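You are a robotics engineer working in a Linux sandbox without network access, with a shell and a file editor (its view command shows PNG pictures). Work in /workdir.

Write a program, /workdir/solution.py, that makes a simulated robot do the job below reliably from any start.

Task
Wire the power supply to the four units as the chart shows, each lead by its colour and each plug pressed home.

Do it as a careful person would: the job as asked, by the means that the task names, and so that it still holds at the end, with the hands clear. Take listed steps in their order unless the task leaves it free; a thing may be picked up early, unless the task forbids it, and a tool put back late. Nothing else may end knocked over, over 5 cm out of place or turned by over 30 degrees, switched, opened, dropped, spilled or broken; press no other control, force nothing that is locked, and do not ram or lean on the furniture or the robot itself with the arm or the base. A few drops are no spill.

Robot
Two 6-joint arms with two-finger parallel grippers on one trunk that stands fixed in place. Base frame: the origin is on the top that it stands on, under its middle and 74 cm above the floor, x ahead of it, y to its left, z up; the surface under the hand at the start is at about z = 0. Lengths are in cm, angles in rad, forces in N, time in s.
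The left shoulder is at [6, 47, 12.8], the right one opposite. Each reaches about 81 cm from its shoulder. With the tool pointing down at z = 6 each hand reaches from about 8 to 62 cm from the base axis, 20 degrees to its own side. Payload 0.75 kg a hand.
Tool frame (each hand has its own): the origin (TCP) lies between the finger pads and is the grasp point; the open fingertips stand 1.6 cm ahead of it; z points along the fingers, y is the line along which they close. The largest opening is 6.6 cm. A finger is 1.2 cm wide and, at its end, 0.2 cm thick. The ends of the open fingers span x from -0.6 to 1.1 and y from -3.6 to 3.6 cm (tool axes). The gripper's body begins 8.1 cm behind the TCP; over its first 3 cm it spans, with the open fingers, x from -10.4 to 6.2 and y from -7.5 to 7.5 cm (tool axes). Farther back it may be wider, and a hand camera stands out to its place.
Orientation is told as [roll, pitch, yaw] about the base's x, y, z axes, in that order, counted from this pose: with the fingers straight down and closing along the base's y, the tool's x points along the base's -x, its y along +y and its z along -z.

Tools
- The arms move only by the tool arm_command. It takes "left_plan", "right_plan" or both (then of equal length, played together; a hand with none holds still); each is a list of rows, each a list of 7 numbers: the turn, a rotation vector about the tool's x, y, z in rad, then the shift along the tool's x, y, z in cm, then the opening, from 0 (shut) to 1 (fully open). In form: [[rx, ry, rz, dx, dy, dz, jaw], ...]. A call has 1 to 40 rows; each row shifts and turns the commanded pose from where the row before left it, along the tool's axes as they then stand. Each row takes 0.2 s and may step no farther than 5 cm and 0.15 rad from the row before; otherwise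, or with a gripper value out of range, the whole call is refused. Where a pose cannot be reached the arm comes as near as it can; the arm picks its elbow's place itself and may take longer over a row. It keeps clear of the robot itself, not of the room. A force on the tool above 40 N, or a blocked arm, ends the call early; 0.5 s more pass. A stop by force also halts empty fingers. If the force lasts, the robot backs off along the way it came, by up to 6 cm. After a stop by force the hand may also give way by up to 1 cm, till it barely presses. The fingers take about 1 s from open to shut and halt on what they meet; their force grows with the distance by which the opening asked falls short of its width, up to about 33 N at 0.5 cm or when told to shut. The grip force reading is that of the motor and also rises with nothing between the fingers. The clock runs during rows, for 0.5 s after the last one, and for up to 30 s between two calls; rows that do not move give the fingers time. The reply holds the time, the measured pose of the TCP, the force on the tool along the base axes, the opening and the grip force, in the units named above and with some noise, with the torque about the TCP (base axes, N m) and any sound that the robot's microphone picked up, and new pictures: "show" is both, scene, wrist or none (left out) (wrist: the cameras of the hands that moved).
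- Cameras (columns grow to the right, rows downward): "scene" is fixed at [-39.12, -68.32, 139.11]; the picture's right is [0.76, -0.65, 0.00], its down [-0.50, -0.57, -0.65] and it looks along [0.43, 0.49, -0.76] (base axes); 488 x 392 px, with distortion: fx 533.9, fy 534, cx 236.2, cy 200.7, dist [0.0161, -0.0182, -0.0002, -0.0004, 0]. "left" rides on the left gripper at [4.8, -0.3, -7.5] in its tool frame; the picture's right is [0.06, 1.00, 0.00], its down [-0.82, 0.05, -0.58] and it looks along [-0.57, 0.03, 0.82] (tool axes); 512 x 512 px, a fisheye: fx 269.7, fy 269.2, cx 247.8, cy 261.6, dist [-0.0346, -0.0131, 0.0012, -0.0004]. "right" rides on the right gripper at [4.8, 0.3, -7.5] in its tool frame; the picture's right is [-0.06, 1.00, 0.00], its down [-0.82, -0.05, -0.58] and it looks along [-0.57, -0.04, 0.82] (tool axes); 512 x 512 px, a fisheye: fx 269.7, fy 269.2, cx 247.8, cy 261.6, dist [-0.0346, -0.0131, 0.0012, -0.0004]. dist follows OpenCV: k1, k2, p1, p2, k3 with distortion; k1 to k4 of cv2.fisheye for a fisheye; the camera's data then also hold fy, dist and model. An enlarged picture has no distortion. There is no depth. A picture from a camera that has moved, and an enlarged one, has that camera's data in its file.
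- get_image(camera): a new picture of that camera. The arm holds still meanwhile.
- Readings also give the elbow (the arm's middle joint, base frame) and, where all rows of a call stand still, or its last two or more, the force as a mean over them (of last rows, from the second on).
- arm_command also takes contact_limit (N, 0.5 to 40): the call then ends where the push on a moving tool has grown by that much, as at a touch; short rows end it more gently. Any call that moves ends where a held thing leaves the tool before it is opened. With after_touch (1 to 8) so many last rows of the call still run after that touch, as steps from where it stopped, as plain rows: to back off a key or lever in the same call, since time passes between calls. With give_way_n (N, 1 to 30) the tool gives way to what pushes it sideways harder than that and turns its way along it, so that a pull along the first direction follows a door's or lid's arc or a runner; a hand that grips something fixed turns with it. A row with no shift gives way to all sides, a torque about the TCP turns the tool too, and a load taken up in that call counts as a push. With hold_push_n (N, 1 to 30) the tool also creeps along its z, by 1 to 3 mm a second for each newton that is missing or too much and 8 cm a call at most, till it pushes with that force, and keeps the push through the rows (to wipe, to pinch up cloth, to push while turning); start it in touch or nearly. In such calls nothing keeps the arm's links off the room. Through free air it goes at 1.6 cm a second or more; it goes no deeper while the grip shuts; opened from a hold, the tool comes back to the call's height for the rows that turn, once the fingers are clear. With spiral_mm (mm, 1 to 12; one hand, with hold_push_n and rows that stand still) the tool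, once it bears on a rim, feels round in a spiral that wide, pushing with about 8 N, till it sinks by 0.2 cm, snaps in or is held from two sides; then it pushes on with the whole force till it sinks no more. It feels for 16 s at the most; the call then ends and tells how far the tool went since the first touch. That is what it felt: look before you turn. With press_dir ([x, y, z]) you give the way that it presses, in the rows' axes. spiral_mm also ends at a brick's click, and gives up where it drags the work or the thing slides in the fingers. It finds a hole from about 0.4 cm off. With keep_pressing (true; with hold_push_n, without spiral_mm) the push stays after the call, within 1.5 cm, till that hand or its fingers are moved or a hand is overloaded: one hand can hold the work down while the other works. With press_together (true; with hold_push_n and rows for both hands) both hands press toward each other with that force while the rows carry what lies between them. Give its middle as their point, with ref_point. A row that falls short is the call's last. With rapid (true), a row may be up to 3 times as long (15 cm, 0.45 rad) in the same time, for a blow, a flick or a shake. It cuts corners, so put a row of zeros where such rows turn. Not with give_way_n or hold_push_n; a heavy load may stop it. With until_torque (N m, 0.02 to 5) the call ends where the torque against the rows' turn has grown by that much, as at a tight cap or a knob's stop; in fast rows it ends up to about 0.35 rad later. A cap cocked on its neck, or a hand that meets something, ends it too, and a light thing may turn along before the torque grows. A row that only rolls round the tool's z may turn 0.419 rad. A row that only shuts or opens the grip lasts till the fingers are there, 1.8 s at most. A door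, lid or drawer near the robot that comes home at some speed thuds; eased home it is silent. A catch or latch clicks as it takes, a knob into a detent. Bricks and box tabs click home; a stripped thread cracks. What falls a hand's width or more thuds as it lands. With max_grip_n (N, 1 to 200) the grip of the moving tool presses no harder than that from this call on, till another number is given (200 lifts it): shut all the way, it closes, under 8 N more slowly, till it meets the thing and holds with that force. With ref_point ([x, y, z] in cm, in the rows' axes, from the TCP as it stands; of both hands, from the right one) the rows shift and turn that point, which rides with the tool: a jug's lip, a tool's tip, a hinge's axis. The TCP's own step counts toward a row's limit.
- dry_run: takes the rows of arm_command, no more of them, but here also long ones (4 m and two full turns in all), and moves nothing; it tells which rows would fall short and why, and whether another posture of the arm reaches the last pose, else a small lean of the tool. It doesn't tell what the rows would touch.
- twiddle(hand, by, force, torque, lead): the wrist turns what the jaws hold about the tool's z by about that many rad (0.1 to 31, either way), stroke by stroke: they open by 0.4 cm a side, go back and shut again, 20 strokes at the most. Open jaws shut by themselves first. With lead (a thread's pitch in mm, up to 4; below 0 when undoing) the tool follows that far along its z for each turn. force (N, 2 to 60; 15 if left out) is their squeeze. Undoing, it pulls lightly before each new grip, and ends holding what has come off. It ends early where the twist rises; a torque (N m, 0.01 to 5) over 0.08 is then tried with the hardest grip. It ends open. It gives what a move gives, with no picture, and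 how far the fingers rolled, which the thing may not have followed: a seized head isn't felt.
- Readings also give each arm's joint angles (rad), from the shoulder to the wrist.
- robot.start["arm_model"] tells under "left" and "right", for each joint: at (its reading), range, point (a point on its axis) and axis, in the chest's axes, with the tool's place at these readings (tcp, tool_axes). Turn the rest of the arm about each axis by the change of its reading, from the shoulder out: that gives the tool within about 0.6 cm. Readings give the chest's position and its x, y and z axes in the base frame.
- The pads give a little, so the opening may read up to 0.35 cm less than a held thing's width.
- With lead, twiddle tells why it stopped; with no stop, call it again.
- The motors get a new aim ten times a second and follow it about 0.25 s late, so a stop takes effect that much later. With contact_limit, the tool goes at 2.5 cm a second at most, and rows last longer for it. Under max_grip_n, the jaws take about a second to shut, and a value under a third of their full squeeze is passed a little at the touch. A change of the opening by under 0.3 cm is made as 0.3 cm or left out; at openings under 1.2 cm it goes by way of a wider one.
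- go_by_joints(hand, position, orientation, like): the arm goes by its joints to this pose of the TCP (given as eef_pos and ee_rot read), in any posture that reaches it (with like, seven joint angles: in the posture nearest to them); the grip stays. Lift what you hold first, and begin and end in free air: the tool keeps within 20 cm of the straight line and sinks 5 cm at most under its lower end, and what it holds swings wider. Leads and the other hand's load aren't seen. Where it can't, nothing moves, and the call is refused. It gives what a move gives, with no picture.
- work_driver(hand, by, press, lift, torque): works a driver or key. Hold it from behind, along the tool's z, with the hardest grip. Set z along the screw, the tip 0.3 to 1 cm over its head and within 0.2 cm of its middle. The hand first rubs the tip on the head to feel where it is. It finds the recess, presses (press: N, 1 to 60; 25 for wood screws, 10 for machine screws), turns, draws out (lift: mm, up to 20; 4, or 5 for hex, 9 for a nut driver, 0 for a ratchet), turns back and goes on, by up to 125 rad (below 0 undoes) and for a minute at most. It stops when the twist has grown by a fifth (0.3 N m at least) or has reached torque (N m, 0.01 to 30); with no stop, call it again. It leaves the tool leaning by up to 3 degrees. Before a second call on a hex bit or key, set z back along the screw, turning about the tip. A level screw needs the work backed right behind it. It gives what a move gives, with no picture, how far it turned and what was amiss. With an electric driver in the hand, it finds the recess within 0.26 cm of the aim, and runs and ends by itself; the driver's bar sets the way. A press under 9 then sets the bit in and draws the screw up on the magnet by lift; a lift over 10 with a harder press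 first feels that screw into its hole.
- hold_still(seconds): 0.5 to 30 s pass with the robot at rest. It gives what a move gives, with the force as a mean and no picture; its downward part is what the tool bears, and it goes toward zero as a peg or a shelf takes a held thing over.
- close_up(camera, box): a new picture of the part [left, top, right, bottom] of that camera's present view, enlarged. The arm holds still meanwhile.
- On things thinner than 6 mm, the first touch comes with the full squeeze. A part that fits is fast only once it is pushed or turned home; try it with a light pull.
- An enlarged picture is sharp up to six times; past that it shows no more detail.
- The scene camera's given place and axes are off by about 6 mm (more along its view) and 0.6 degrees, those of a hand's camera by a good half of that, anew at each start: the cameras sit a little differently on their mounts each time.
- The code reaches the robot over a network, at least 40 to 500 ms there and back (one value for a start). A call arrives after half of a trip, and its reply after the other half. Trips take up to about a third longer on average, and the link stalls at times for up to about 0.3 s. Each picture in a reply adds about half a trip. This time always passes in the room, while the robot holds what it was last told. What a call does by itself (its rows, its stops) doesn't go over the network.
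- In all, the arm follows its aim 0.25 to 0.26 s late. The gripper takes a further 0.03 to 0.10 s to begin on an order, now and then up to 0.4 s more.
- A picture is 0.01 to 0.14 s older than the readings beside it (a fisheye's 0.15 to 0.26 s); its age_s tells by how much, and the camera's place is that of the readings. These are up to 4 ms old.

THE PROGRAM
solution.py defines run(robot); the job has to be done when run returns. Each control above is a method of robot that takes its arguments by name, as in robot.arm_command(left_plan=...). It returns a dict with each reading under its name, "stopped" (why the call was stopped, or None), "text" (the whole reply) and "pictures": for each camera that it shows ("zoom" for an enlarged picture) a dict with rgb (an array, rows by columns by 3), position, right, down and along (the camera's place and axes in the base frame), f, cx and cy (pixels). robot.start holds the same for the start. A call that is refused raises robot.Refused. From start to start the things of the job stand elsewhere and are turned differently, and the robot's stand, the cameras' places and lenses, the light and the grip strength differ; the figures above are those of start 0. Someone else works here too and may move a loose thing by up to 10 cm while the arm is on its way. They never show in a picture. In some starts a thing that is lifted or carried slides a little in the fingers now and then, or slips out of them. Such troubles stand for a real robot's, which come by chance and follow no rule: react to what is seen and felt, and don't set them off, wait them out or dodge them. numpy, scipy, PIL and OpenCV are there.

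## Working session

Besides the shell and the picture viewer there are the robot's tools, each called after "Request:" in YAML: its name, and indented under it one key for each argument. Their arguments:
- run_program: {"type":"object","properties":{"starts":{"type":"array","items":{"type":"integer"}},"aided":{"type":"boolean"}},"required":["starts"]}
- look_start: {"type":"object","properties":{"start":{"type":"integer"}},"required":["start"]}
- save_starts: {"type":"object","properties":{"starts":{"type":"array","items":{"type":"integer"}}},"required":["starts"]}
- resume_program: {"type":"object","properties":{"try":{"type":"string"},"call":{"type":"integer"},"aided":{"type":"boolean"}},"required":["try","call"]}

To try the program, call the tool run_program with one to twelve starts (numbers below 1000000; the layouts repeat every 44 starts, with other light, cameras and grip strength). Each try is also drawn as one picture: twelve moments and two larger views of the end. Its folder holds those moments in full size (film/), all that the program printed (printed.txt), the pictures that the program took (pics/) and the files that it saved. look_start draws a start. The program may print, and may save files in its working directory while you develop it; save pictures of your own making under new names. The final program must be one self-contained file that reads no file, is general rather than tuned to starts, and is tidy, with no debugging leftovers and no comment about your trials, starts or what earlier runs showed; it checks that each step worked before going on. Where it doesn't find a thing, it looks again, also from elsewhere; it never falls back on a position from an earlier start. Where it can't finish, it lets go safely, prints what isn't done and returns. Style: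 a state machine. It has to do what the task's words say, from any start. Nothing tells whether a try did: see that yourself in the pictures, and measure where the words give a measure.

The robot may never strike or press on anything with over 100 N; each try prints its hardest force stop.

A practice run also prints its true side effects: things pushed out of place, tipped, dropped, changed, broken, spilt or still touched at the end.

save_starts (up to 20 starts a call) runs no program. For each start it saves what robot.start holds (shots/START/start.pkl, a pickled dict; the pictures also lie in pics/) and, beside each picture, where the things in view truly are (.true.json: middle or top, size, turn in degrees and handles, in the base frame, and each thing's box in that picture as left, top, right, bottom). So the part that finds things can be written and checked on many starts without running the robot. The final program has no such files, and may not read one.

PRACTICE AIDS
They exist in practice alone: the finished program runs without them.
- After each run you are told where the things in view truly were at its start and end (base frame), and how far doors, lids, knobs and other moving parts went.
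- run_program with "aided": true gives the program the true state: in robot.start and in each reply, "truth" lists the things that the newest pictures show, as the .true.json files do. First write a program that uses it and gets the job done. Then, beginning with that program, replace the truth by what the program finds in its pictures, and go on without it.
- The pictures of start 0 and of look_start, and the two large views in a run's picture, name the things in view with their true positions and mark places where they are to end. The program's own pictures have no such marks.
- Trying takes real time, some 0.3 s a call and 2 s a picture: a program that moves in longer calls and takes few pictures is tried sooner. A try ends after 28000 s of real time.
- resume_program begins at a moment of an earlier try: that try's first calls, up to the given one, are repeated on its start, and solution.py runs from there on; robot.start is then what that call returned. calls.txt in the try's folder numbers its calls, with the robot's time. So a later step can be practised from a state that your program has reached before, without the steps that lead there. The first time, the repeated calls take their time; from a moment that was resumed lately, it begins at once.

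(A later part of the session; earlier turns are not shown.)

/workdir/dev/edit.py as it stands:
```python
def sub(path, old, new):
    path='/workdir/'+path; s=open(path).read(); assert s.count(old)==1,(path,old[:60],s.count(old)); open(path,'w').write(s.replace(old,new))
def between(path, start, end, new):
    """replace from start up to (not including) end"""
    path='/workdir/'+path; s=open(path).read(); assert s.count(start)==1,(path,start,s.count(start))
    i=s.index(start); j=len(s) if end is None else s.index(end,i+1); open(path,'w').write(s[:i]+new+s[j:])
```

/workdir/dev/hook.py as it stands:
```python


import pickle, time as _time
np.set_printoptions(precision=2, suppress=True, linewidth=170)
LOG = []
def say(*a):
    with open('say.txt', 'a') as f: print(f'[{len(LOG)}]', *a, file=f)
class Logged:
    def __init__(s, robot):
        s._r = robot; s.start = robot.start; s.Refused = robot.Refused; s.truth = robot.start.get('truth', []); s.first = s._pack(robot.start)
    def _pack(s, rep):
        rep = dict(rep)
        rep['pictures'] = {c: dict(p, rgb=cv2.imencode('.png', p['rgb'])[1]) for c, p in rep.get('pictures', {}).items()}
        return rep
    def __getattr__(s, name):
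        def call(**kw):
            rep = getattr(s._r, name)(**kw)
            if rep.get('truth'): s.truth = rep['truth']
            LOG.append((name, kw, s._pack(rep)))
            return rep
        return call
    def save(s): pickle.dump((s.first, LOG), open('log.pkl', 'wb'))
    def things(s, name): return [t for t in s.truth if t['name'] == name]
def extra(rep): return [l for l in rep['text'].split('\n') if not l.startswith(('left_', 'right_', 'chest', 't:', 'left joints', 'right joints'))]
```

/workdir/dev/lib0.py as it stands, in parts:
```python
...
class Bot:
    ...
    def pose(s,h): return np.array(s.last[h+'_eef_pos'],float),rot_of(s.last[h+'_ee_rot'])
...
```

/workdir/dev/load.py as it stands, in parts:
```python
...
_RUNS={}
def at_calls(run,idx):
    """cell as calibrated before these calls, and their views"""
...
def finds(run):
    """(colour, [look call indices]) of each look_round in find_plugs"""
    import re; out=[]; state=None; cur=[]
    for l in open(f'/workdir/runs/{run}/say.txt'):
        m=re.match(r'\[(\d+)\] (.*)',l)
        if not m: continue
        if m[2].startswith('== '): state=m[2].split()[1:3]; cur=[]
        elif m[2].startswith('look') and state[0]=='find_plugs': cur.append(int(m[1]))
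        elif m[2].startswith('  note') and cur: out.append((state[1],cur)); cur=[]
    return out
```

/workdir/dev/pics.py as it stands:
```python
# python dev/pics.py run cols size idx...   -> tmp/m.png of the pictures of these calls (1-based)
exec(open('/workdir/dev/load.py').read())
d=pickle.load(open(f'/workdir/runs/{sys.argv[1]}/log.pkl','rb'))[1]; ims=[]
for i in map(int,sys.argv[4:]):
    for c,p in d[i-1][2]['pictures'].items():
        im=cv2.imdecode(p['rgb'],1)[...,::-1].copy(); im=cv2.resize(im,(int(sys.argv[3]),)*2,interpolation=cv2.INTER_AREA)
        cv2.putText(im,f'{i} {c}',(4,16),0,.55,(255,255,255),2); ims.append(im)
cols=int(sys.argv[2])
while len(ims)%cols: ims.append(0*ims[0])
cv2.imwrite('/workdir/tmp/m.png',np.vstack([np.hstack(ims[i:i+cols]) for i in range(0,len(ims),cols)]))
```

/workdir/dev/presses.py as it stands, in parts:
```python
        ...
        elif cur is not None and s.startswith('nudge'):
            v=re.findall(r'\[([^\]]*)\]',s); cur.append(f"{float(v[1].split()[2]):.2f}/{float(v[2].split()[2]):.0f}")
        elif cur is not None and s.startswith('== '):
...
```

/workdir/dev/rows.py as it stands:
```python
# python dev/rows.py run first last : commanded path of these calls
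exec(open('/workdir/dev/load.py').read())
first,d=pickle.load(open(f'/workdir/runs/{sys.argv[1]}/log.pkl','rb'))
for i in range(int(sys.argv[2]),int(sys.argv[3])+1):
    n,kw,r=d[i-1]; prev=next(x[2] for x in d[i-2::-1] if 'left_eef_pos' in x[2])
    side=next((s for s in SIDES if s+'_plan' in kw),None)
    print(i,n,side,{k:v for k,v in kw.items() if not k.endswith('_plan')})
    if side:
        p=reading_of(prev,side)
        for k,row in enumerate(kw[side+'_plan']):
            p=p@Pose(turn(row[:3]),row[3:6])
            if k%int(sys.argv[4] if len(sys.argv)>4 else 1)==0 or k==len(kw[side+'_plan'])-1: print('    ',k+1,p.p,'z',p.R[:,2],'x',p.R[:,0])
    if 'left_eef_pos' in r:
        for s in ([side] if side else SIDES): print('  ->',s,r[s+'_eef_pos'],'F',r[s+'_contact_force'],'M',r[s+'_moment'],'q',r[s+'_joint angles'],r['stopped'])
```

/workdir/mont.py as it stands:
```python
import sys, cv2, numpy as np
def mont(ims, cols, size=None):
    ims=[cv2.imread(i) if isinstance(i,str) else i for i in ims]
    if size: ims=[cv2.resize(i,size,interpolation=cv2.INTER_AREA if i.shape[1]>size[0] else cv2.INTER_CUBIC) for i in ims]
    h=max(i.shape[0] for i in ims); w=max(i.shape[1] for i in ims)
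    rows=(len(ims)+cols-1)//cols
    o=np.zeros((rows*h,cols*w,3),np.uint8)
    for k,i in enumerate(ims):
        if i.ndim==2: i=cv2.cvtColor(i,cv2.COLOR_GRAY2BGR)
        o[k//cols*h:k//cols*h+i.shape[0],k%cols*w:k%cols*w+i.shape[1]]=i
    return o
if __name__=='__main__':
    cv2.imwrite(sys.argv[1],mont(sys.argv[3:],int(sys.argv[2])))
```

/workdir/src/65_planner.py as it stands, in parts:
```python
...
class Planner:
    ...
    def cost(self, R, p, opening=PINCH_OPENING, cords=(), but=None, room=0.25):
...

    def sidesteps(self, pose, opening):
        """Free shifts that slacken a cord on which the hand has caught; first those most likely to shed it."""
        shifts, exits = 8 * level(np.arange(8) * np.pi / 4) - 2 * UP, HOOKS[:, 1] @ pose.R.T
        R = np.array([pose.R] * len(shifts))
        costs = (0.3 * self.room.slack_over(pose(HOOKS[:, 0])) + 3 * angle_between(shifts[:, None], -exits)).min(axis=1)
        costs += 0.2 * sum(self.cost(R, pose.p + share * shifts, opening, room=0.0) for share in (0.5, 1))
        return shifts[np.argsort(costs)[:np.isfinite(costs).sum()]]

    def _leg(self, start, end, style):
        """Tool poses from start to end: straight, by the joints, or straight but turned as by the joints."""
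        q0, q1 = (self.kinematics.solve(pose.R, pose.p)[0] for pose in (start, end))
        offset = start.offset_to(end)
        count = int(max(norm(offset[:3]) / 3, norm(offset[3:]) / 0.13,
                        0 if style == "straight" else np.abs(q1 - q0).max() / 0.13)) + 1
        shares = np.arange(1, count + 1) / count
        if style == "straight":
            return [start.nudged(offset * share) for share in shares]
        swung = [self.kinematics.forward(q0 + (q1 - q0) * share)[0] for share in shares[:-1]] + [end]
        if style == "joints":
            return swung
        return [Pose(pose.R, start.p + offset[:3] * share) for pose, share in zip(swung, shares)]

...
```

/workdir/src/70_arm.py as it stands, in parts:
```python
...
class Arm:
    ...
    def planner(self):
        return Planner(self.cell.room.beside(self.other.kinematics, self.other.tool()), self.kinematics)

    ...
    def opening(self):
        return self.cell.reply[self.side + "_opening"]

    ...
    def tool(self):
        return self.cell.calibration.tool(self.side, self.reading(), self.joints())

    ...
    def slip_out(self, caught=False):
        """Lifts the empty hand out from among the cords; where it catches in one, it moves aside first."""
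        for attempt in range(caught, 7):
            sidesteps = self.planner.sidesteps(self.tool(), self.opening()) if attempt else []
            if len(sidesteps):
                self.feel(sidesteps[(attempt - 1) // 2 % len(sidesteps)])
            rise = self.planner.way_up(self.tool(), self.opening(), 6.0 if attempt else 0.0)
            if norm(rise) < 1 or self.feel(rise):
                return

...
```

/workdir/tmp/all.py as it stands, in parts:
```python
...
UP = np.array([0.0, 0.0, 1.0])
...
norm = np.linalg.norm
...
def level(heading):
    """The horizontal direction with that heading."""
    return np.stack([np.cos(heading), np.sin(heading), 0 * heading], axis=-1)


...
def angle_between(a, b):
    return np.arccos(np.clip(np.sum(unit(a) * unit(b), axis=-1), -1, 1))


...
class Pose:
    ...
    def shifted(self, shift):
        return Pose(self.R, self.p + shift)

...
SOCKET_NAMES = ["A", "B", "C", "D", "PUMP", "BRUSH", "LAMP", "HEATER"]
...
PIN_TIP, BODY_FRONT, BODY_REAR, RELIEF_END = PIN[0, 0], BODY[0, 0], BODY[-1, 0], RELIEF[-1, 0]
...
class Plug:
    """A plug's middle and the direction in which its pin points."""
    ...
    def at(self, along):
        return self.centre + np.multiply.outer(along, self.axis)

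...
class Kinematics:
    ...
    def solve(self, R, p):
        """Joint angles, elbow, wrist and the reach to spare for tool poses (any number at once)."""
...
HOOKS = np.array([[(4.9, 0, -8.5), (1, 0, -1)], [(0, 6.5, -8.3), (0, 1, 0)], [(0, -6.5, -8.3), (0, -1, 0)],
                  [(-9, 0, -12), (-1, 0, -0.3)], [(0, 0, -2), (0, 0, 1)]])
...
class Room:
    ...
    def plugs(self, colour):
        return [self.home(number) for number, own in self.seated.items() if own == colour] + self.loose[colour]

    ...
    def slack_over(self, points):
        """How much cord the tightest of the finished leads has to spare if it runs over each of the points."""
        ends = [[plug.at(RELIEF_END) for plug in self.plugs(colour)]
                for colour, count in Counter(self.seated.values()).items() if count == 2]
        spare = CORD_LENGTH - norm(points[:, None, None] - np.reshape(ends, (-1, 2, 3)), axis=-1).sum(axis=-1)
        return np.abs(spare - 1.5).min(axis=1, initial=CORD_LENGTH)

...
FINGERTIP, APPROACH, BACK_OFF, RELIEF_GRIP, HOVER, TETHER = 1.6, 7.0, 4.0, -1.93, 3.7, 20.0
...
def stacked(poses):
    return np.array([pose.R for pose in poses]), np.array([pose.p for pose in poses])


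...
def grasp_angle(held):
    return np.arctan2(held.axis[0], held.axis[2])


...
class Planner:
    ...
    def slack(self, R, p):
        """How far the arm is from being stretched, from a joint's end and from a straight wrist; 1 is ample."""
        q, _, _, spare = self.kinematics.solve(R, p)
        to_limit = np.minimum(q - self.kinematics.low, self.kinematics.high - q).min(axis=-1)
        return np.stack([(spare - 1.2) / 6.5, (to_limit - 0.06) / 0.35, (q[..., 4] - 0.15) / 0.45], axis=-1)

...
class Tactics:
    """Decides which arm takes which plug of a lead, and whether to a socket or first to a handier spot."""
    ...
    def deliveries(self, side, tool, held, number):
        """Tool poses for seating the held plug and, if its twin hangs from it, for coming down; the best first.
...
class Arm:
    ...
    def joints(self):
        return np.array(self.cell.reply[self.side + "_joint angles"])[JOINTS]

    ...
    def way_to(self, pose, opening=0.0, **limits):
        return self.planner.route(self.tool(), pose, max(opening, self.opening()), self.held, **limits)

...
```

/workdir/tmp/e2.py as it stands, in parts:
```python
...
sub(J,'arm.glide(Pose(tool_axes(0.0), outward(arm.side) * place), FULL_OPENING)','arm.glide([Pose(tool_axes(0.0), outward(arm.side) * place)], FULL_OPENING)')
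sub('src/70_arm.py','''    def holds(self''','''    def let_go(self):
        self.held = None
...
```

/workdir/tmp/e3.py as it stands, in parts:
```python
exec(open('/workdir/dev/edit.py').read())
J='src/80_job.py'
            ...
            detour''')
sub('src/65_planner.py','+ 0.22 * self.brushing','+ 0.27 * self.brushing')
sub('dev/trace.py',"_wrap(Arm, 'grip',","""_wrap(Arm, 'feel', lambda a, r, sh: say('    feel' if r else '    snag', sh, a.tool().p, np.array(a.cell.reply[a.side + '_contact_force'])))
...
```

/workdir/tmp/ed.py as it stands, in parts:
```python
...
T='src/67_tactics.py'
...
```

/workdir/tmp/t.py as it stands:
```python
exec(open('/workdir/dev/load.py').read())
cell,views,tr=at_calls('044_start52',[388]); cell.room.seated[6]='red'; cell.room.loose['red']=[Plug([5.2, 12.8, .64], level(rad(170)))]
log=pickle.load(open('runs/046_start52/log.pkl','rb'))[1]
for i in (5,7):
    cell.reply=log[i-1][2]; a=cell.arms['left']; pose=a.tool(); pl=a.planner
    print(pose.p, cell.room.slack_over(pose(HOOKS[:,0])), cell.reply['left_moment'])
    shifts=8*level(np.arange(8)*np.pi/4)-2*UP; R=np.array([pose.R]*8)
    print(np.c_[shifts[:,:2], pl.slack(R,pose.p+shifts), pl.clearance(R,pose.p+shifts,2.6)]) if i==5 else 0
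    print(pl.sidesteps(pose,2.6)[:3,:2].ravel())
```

```bash
cd /workdir && python - <<'E'
exec(open('/workdir/dev/edit.py').read())
between('src/65_planner.py',"    def sidesteps(self","    def _leg(",'''    def sidesteps(self, pose, opening, moment):
        """Free shifts that slacken a cord which hangs on the hand with that moment; the likeliest to shed it first."""
        shifts = 8 * level(np.arange(8) * np.pi / 4) - 2 * UP
        levers, exits = np.moveaxis(HOOKS @ pose.R.T, 1, 0)
        doubts = 0.3 * self.room.slack_over(pose.p + levers) + angle_between(np.cross(levers, -UP), moment * [1, 1, 0])
        R = np.array([pose.R] * len(shifts))
        costs = (doubts + 3 * angle_between(shifts[:, None], -exits)).min(axis=1) \\
            + 0.2 * sum(self.cost(R, pose.p + share * shifts, opening, room=0.0) for share in (0.5, 1))
        return shifts[np.argsort(costs)[:np.isfinite(costs).sum()]]

''')
sub('src/70_arm.py',"            sidesteps = self.planner.sidesteps(self.tool(), self.opening()) if attempt else []","            moment = np.array(self.cell.reply[self.side + \"_moment\"])\n            sidesteps = self.planner.sidesteps(self.tool(), self.opening(), moment) if attempt else []")
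E
sed -i 's/pl.sidesteps(pose,2.6)/pl.sidesteps(pose,2.6,np.array(cell.reply["left_moment"]))/; /if i==5/d' tmp/t.py; python tmp/t.py; for r in 044_start45 044_start107 044_start56; do grep -B7 "SETBACK carry" runs/$r/say.txt | grep -E "picked|SETBACK|loose" | sed -e 's/  */ /g' | cut -c1-150; done; bash dev/brief.sh 044_start45 130 | awk -F'[][]' '$2<480' | head -36
```

```text
[23.33 10.87 14.92] [ 0.11  1.31  0.86 18.95  0.34] [-0.12, 0.38, -0.13]
[-5.66 -5.66 -8.    0.    5.66 -5.66]
[26.09  5.59 14.97] [ 1.11  5.19  4.73 18.54  1.92] [-0.12, 0.54, -0.15]
[-5.66 -5.66 -8.    0.    5.66  5.66]
[478] loose [ 24.25 -16.98 0.64] ax[-0.01 -1. -0.02] s0.97 inhand [-0.07 -0.12 8.74] F 4.5 TRUE [10.8, -4.7, 0.7] y102 t90 [23.9, -16.6, 0.7] y-180 t9
[480] loose [ 24.25 -17.02 0.64] ax[-0.01 -1. -0.06] s0.97 inhand [0.65 0.06 3.76] F 0.8 TRUE [10.8, -4.7, 0.7] y102 t90 [23.9, -16.6, 0.7] y-180 t90
[485] loose [ 24.25 -17. 0.64] ax[-0.01 -1. -0. ] s0.97 inhand [0.17 0.04 1.25] F 2.2 TRUE [10.8, -4.7, 0.7] y102 t90 [23.9, -16.6, 0.7] y-180 t90
[487] picked 1.12 [0.17 0.04 1.25] ax[ 0.88 -0. 0.48] s0.97
[487] !! SETBACK carry the red plug cannot be seated as it is held []
[735] loose [20.24 32.04 0.64] ax[-0.66 0.75 -0.05] s0.97 inhand [ 0.19 -0.44 2.53] F 0.0 TRUE [19.5, 32.4, 0.7] y42 t90 [26.2, 23.8, 6.1] y105 t3
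[737] loose [19.7 31.76 0.64] ax[-0.43 0.9 -0.09] s0.97 inhand [ 0.45 -0.62 2.7 ] F -3.4 TRUE [19.0, 32.1, 0.7] y26 t90 [26.2, 23.8, 6.1] y105 t3
[739] loose [19.73 31.86 0.64] ax[-0.56 0.81 -0.14] s0.97 inhand [0.24 0.29 2.71] F -1.0 TRUE [19.0, 32.2, 0.7] y36 t87 [26.2, 23.8, 6.1] y105 t3
[743] loose [19.79 31.87 0.64] ax[-0.56 0.82 -0.08] s0.97 inhand [0.2 0.02 1.27] F -2.2 TRUE [19.0, 32.2, 0.7] y36 t87 [26.2, 23.8, 6.1] y105 t3
[745] picked 1.15 [0.2 0.02 1.27] ax[ 0.91 -0. 0.42] s0.97
[745] !! SETBACK carry the blue plug cannot be seated as it is held []
[853] loose [12.88 13.53 0.64] ax[-0.78 -0.62 -0.1 ] s0.97 inhand [0.37 0.76 2.45] F -2.9 TRUE [12.4, 13.9, 0.7] y128 t89 [26.4, 23.9, 6.1] y104 t3
[855] loose [12.09 14.92 0.64] ax[-0.86 -0.49 -0.11] s0.96 inhand [0.14 1.59 2.67] F -3.8 TRUE [11.6, 15.3, 0.7] y117 t88 [26.4, 23.9, 6.1] y104 t3
[857] loose [11.72 15.59 0.64] ax[-0.9 -0.42 -0.11] s0.94 inhand [0.15 0.69 2.71] F -6.2 TRUE [11.1, 16.2, 0.7] y111 t88 [26.4, 23.9, 6.1] y104 t3
[861] loose [11.43 16.29 0.64] ax[-0.94 -0.34 -0.02] s0.96 inhand [0.19 0.65 1.47] F 2.2 TRUE [10.9, 16.6, 0.7] y110 t90 [26.4, 23.9, 6.1] y104 t3
[863] picked 1.12 [0.19 0.65 1.47] ax[0.9 0.07 0.44] s0.96
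[863] !! SETBACK carry the blue plug cannot be seated as it is held []
[280] loose [18.56 38.88 0.64] ax[-0.89 0.46 -0.01] s0.97 inhand [ 0.27 -0.12 8.32] F -0.3 TRUE [20.2, 42.6, 0.7] y63 t90 [18.3, 38.9, 0.7] y63 t90
[282] loose [18.57 38.85 0.64] ax[-0.89 0.45 -0.04] s0.97 inhand [ 0.31 -0.09 4.65] F 4.3 TRUE [20.2, 42.6, 0.7] y63 t90 [18.3, 38.9, 0.7] y63 t90
[287] loose [18.6 38.85 0.64] ax[-0.89 0.45 -0.02] s0.97 inhand [0.13 0.06 1.27] F -4.0 TRUE [20.2, 42.6, 0.7] y63 t90 [18.3, 38.9, 0.7] y63 t90
[289] picked 1.16 [0.13 0.06 1.27] ax[0.8 0. 0.6] s0.97
[289] !! SETBACK carry the blue plug cannot be seated as it is held []
[268] loose [22.12 -7.72 0.64] ax[-0.99 0.12 -0.1 ] s0.96 inhand [-0.2 -0.12 8.46] F 1.5 TRUE [35.2, 4.6, 6.0] y175 t1 [22.1, -7.6, 0.7] y84 t89
[270] loose [22.1 -7.71 0.64] ax[-0.99 0.12 -0.05] s0.96 inhand [ 0.27 -0.08 4.41] F 0.7 TRUE [35.2, 4.6, 6.0] y175 t1 [22.1, -7.6, 0.7] y84 t89
[275] loose [22.09 -7.68 0.64] ax[-0.99 0.1 -0.02] s0.97 inhand [ 0.13 -0.06 1.35] F 3.8 TRUE [35.2, 4.6, 6.0] y175 t1 [22.1, -7.6, 0.7] y84 t89
[277] picked 1.18 [ 0.13 -0.06 1.35] ax[ 0.86 -0.01 0.5 ] s0.97
[279] !! SETBACK carry the right arm was stopped []
[42] plan left 52 cost 7.1 yellow [20.71 38.73 0.68] HEATER 
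[56] landing [12.48 8.91 0.64] cs -149 bearing 160
[57] landed TRUE [28.0, 3.5, 10.0] y-60 t3 [12.5, 8.3, 1.1] y57 t65
[78] plan left 52 cost 3.1 yellow [13.05 7.87 0.99] C 
[130] plan left 64 cost 8.6 blue [10.21 27.31 0.53] PUMP 
[144] landing [32.5 38.73 0.64] cs 20 bearing 70
[145] landed TRUE [26.6, 33.4, 1.0] y100 t75 [26.0, 23.3, 9.9] y110 t1
[168] plan left 58 cost 7.7 blue [27.02 32.88 0.73] B 
[174] !! SETBACK pick the blue plug is not where it was []
[182] plan left -90 cost 17.0 blue [28.37 30.36 0.72] (array([26.62, 42.76, 0.64]), 90) 
[184] !! SETBACK pick the blue plug is not where it was []
[191] plan left 105 cost 17.3 blue [28.37 30.35 0.74] (array([26.62, 42.76, 0.64]), 90) 
[212] plan left 105 cost 24.7 blue [26.91 34.41 0.36] (array([36.62, 40.08, 0.64]), 60) 
[234] !! SETBACK pick the blue plug is not where it was []
[245] plan left 58 cost 7.8 blue [24.32 30.85 0.94] B 
[247] !! SETBACK pick the blue plug is not where it was []
[254] plan left 52 cost 6.4 blue [24.39 31.01 1.32] B 
[256] !! SETBACK pick the blue plug is not where it was []
[264] plan right 58 cost 14.5 green [ 28.69 -17.06 0.55] D 
[284] landing [24.79 -7.03 0.64] cs 120 bearing -140
[285] landed TRUE [37.6, 4.3, 10.1] y-146 t1 [34.9, -4.5, 1.0] y-173 t70
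[312] plan right 105 cost 15.7 green [35.5 -5.14 0.85] (array([25.11, -8.76, 0.64]), 175) BRUSH 
[321] !! SETBACK pick the green plug lies too close to something []
[328] plan right 105 cost 17.7 green [35.49 -4.94 0.75] (array([25.09, -8.76, 0.64]), 175) BRUSH 
[354] !! SETBACK pick the green plug keeps moving away []
[361] plan right 70 cost 17.6 green [35.48 -5.06 0.93] (array([25.07, -8.76, 0.64]), 175) BRUSH 
[386] !! SETBACK pick the green plug keeps moving away []
[399] plan right 105 cost 23.3 green [35.48 -5.03 0.98] (array([25.09, -8.68, 0.64]), -135) overhang 5.3 
[418] plan right 64 cost 9.1 green [28.69 -4.51 0.75] BRUSH 
[454] plan right 105 cost 15.5 red [33.79 -7.82 0.8 ] (array([ 23.69, -16.1 , 0.64]), -60) 
[475] plan left 58 cost 11.8 red [ 24.06 -16.75 0.8 ] LAMP 
```

```bash
cd /workdir && cat > dev/t_carry.py <<'E'
# t_carry.py run colour call socket side held_centre held_axis
exec(open('/workdir/dev/load.py').read())
import re
def case(run,call):
    txt=open(f'/workdir/runs/{run}/say.txt').read()
    L=[(int(m[1]),m[2]) for m in re.finditer(r'^\[(\d+)\] (.*)',txt,re.M) if int(m[1])<=call]
    plan=[l for _,l in L if l.startswith('plan ')][-1].split(); look=[i for i,l in L if l.startswith('look')][-1]
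    c,a=[np.array(x.split(),float) for x in re.findall(r'\[([^\]]*)\]',[l for _,l in L if 'picked' in l][-1])]
    cell,views,tr=at_calls(run,[look]); cell.reply=_RUNS[run][0][1][call-1][2]
    side,colour,number=plan[1],plan[5],SOCKET_NAMES.index(plan[-1]); arm=cell.arms[side]; arm.held=Plug(c,a); room=cell.room
    room.loose[colour]=[p for p in room.loose[colour] if norm((p.centre-arm.tool().p)[:2])>3][:1-sum(v==colour for v in room.seated.values())]
    return cell,arm,colour,number,Tactics(room,colour,_RUNS[run][1][0]['wiring'][colour])
if __name__=='__main__':
  for spec in sys.argv[1:]:
    run,call=spec.split(':'); cell,arm,colour,number,T=case(run,int(call))
    D=T.deliveries(arm.side,arm.tool(),arm.held,number); print(spec,len(D),'q',arm.joints(),'slack',arm.planner.slack(*stacked([arm.tool()])),np.degrees(grasp_angle(arm.held)))
    for d in D[:12:4]:
        g=d.seat.shifted(HOVER*UP) if d.descent is None else d.descent[0]
        anchor=next((t.at(RELIEF_END) for t in cell.room.plugs(colour)),None)
        print('  ',round(d.cost,1),g.p,arm.kinematics.solve(g.R,g.p)[0],arm.way_to(g) is not None, arm.way_to(g,heights=(31,38)) is not None if d.descent else arm.way_to(g,anchor=anchor) is not None)
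E
python dev/t_carry.py 044_start107:289 044_start45:487 044_start45:745 044_start45:863; python dev/rows.py 044_start56 279 279 8 | cut -c1-260; python dev/pics.py 044_start45 4 340 166 174 184 234 243 247 256 638
```

```text
044_start107:289 30 q [ 0.53 -0.01  2.36  0.04  1.42  0.07] slack [[4.76 1.97 2.8 ]] 53.13010235415599
   6.7 [39.24 39.5  31.  ] [-0.04 -0.44  1.9   0.53  1.12  0.37] True False
   7.2 [36.26 40.38 31.  ] [ 0.   -0.58  2.    0.38  1.06  0.62] True False
   7.4 [40.1  38.95 31.  ] [ 0.13 -0.29  1.67  0.18  1.34  0.87] True False
044_start45:487 1 q [1.25 0.93 0.8  0.15 1.02 2.77] slack [[0.24 0.67 1.85]] 61.38954033403479
   15.2 [25.24 -7.35 31.  ] [ 1.47  0.55  0.72 -0.74  1.45  0.45] True True
044_start45:745 0 q [ 0.87 -0.07  2.32 -0.07  1.28 -0.06] slack [[4.57 2.1  2.41]] 65.22485943116808
044_start45:863 0 q [ 1.08 -0.05  2.36  0.67  0.82  0.97] slack [[4.75 1.97 1.4 ]] 63.94650468950905
279 arm_command right {}
     1 [22.47 -8.16 14.99] z [-0.02 -0.01 -1.  ] x [-0.99  0.13  0.02]
     6 [22.46 -8.13  6.5 ] z [-0.5   0.03 -0.86] x [-0.86  0.12  0.5 ]
  -> right [22.49, -7.97, 7.03] F [0.4, 0.2, 4.2] M [-0.27, 0.06, 0.15] q [0.967, 0.483, 0.0, 1.51, 0.447, 1.45, 0.965] None
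```

View /workdir/tmp/m.png

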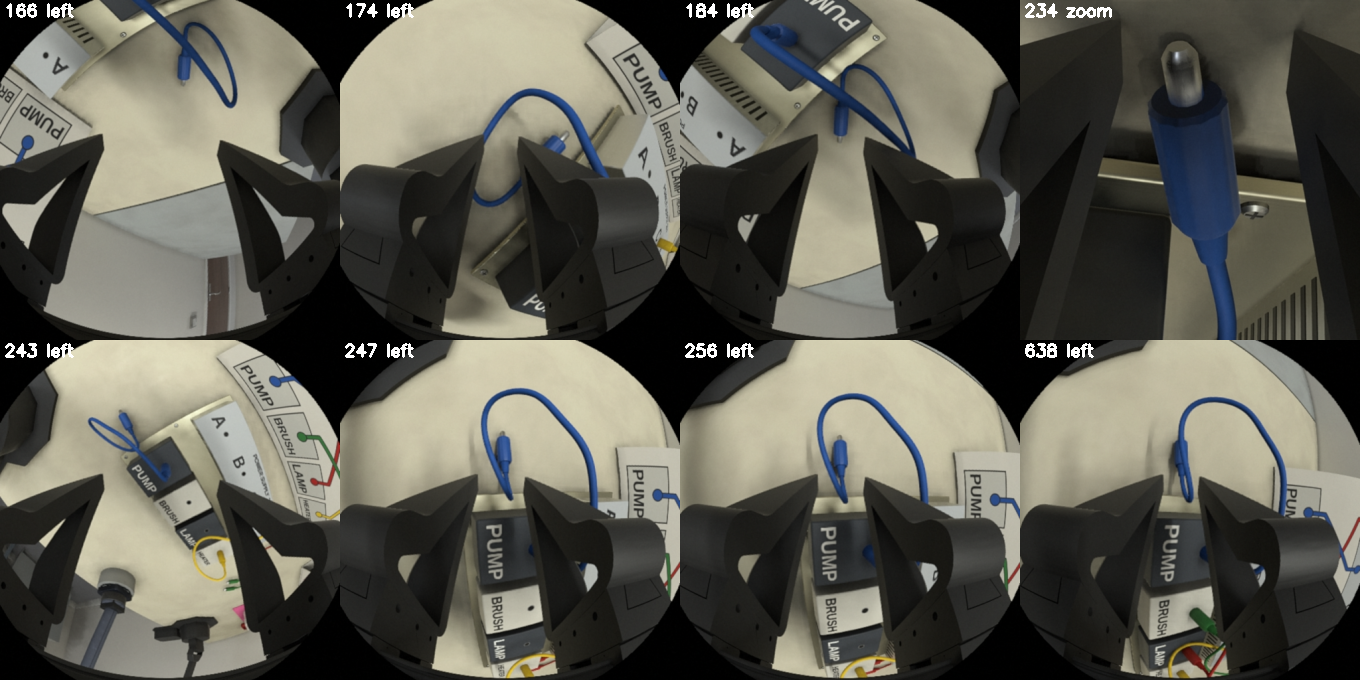

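```bash
cd /workdir && ls && wc -l src/*.py && cat build.sh && ls runs | tail -20
```

```text
build.sh
dev
mont.py
pics
runs
shots
solution.py
src
start0
tmp
truth.py
   101 src/10_geometry.py
   128 src/20_view.py
   181 src/30_base.py
    58 src/35_chart.py
   283 src/40_plug.py
    76 src/45_cord.py
    60 src/50_kinematics.py
    71 src/55_calibration.py
   147 src/60_room.py
   316 src/65_planner.py
   255 src/67_tactics.py
   231 src/70_arm.py
   115 src/75_cell.py
   778 src/80_job.py
  2800 total
#!/bin/bash
# build.sh [python lines]  -> traced dev build;  build.sh final -> clean build
cd /workdir
if [ "$1" = final ]; then cat src/*.py > solution.py; else cat src/*.py dev/hook.py dev/trace.py > solution.py; for l in "$@"; do echo "$l" >> solution.py; done; fi
python -m pyflakes solution.py 2>/dev/null | head; python -c "import ast;ast.parse(open('solution.py').read())"
038_start70
039_start63
040_start55
041_start48
042_start27
043_start25
044_start107
044_start114
044_start45
044_start46
044_start52
044_start54
044_start56
044_start58
044_start61
044_start62
044_start71
044_start99
045_start107
046_start52
```

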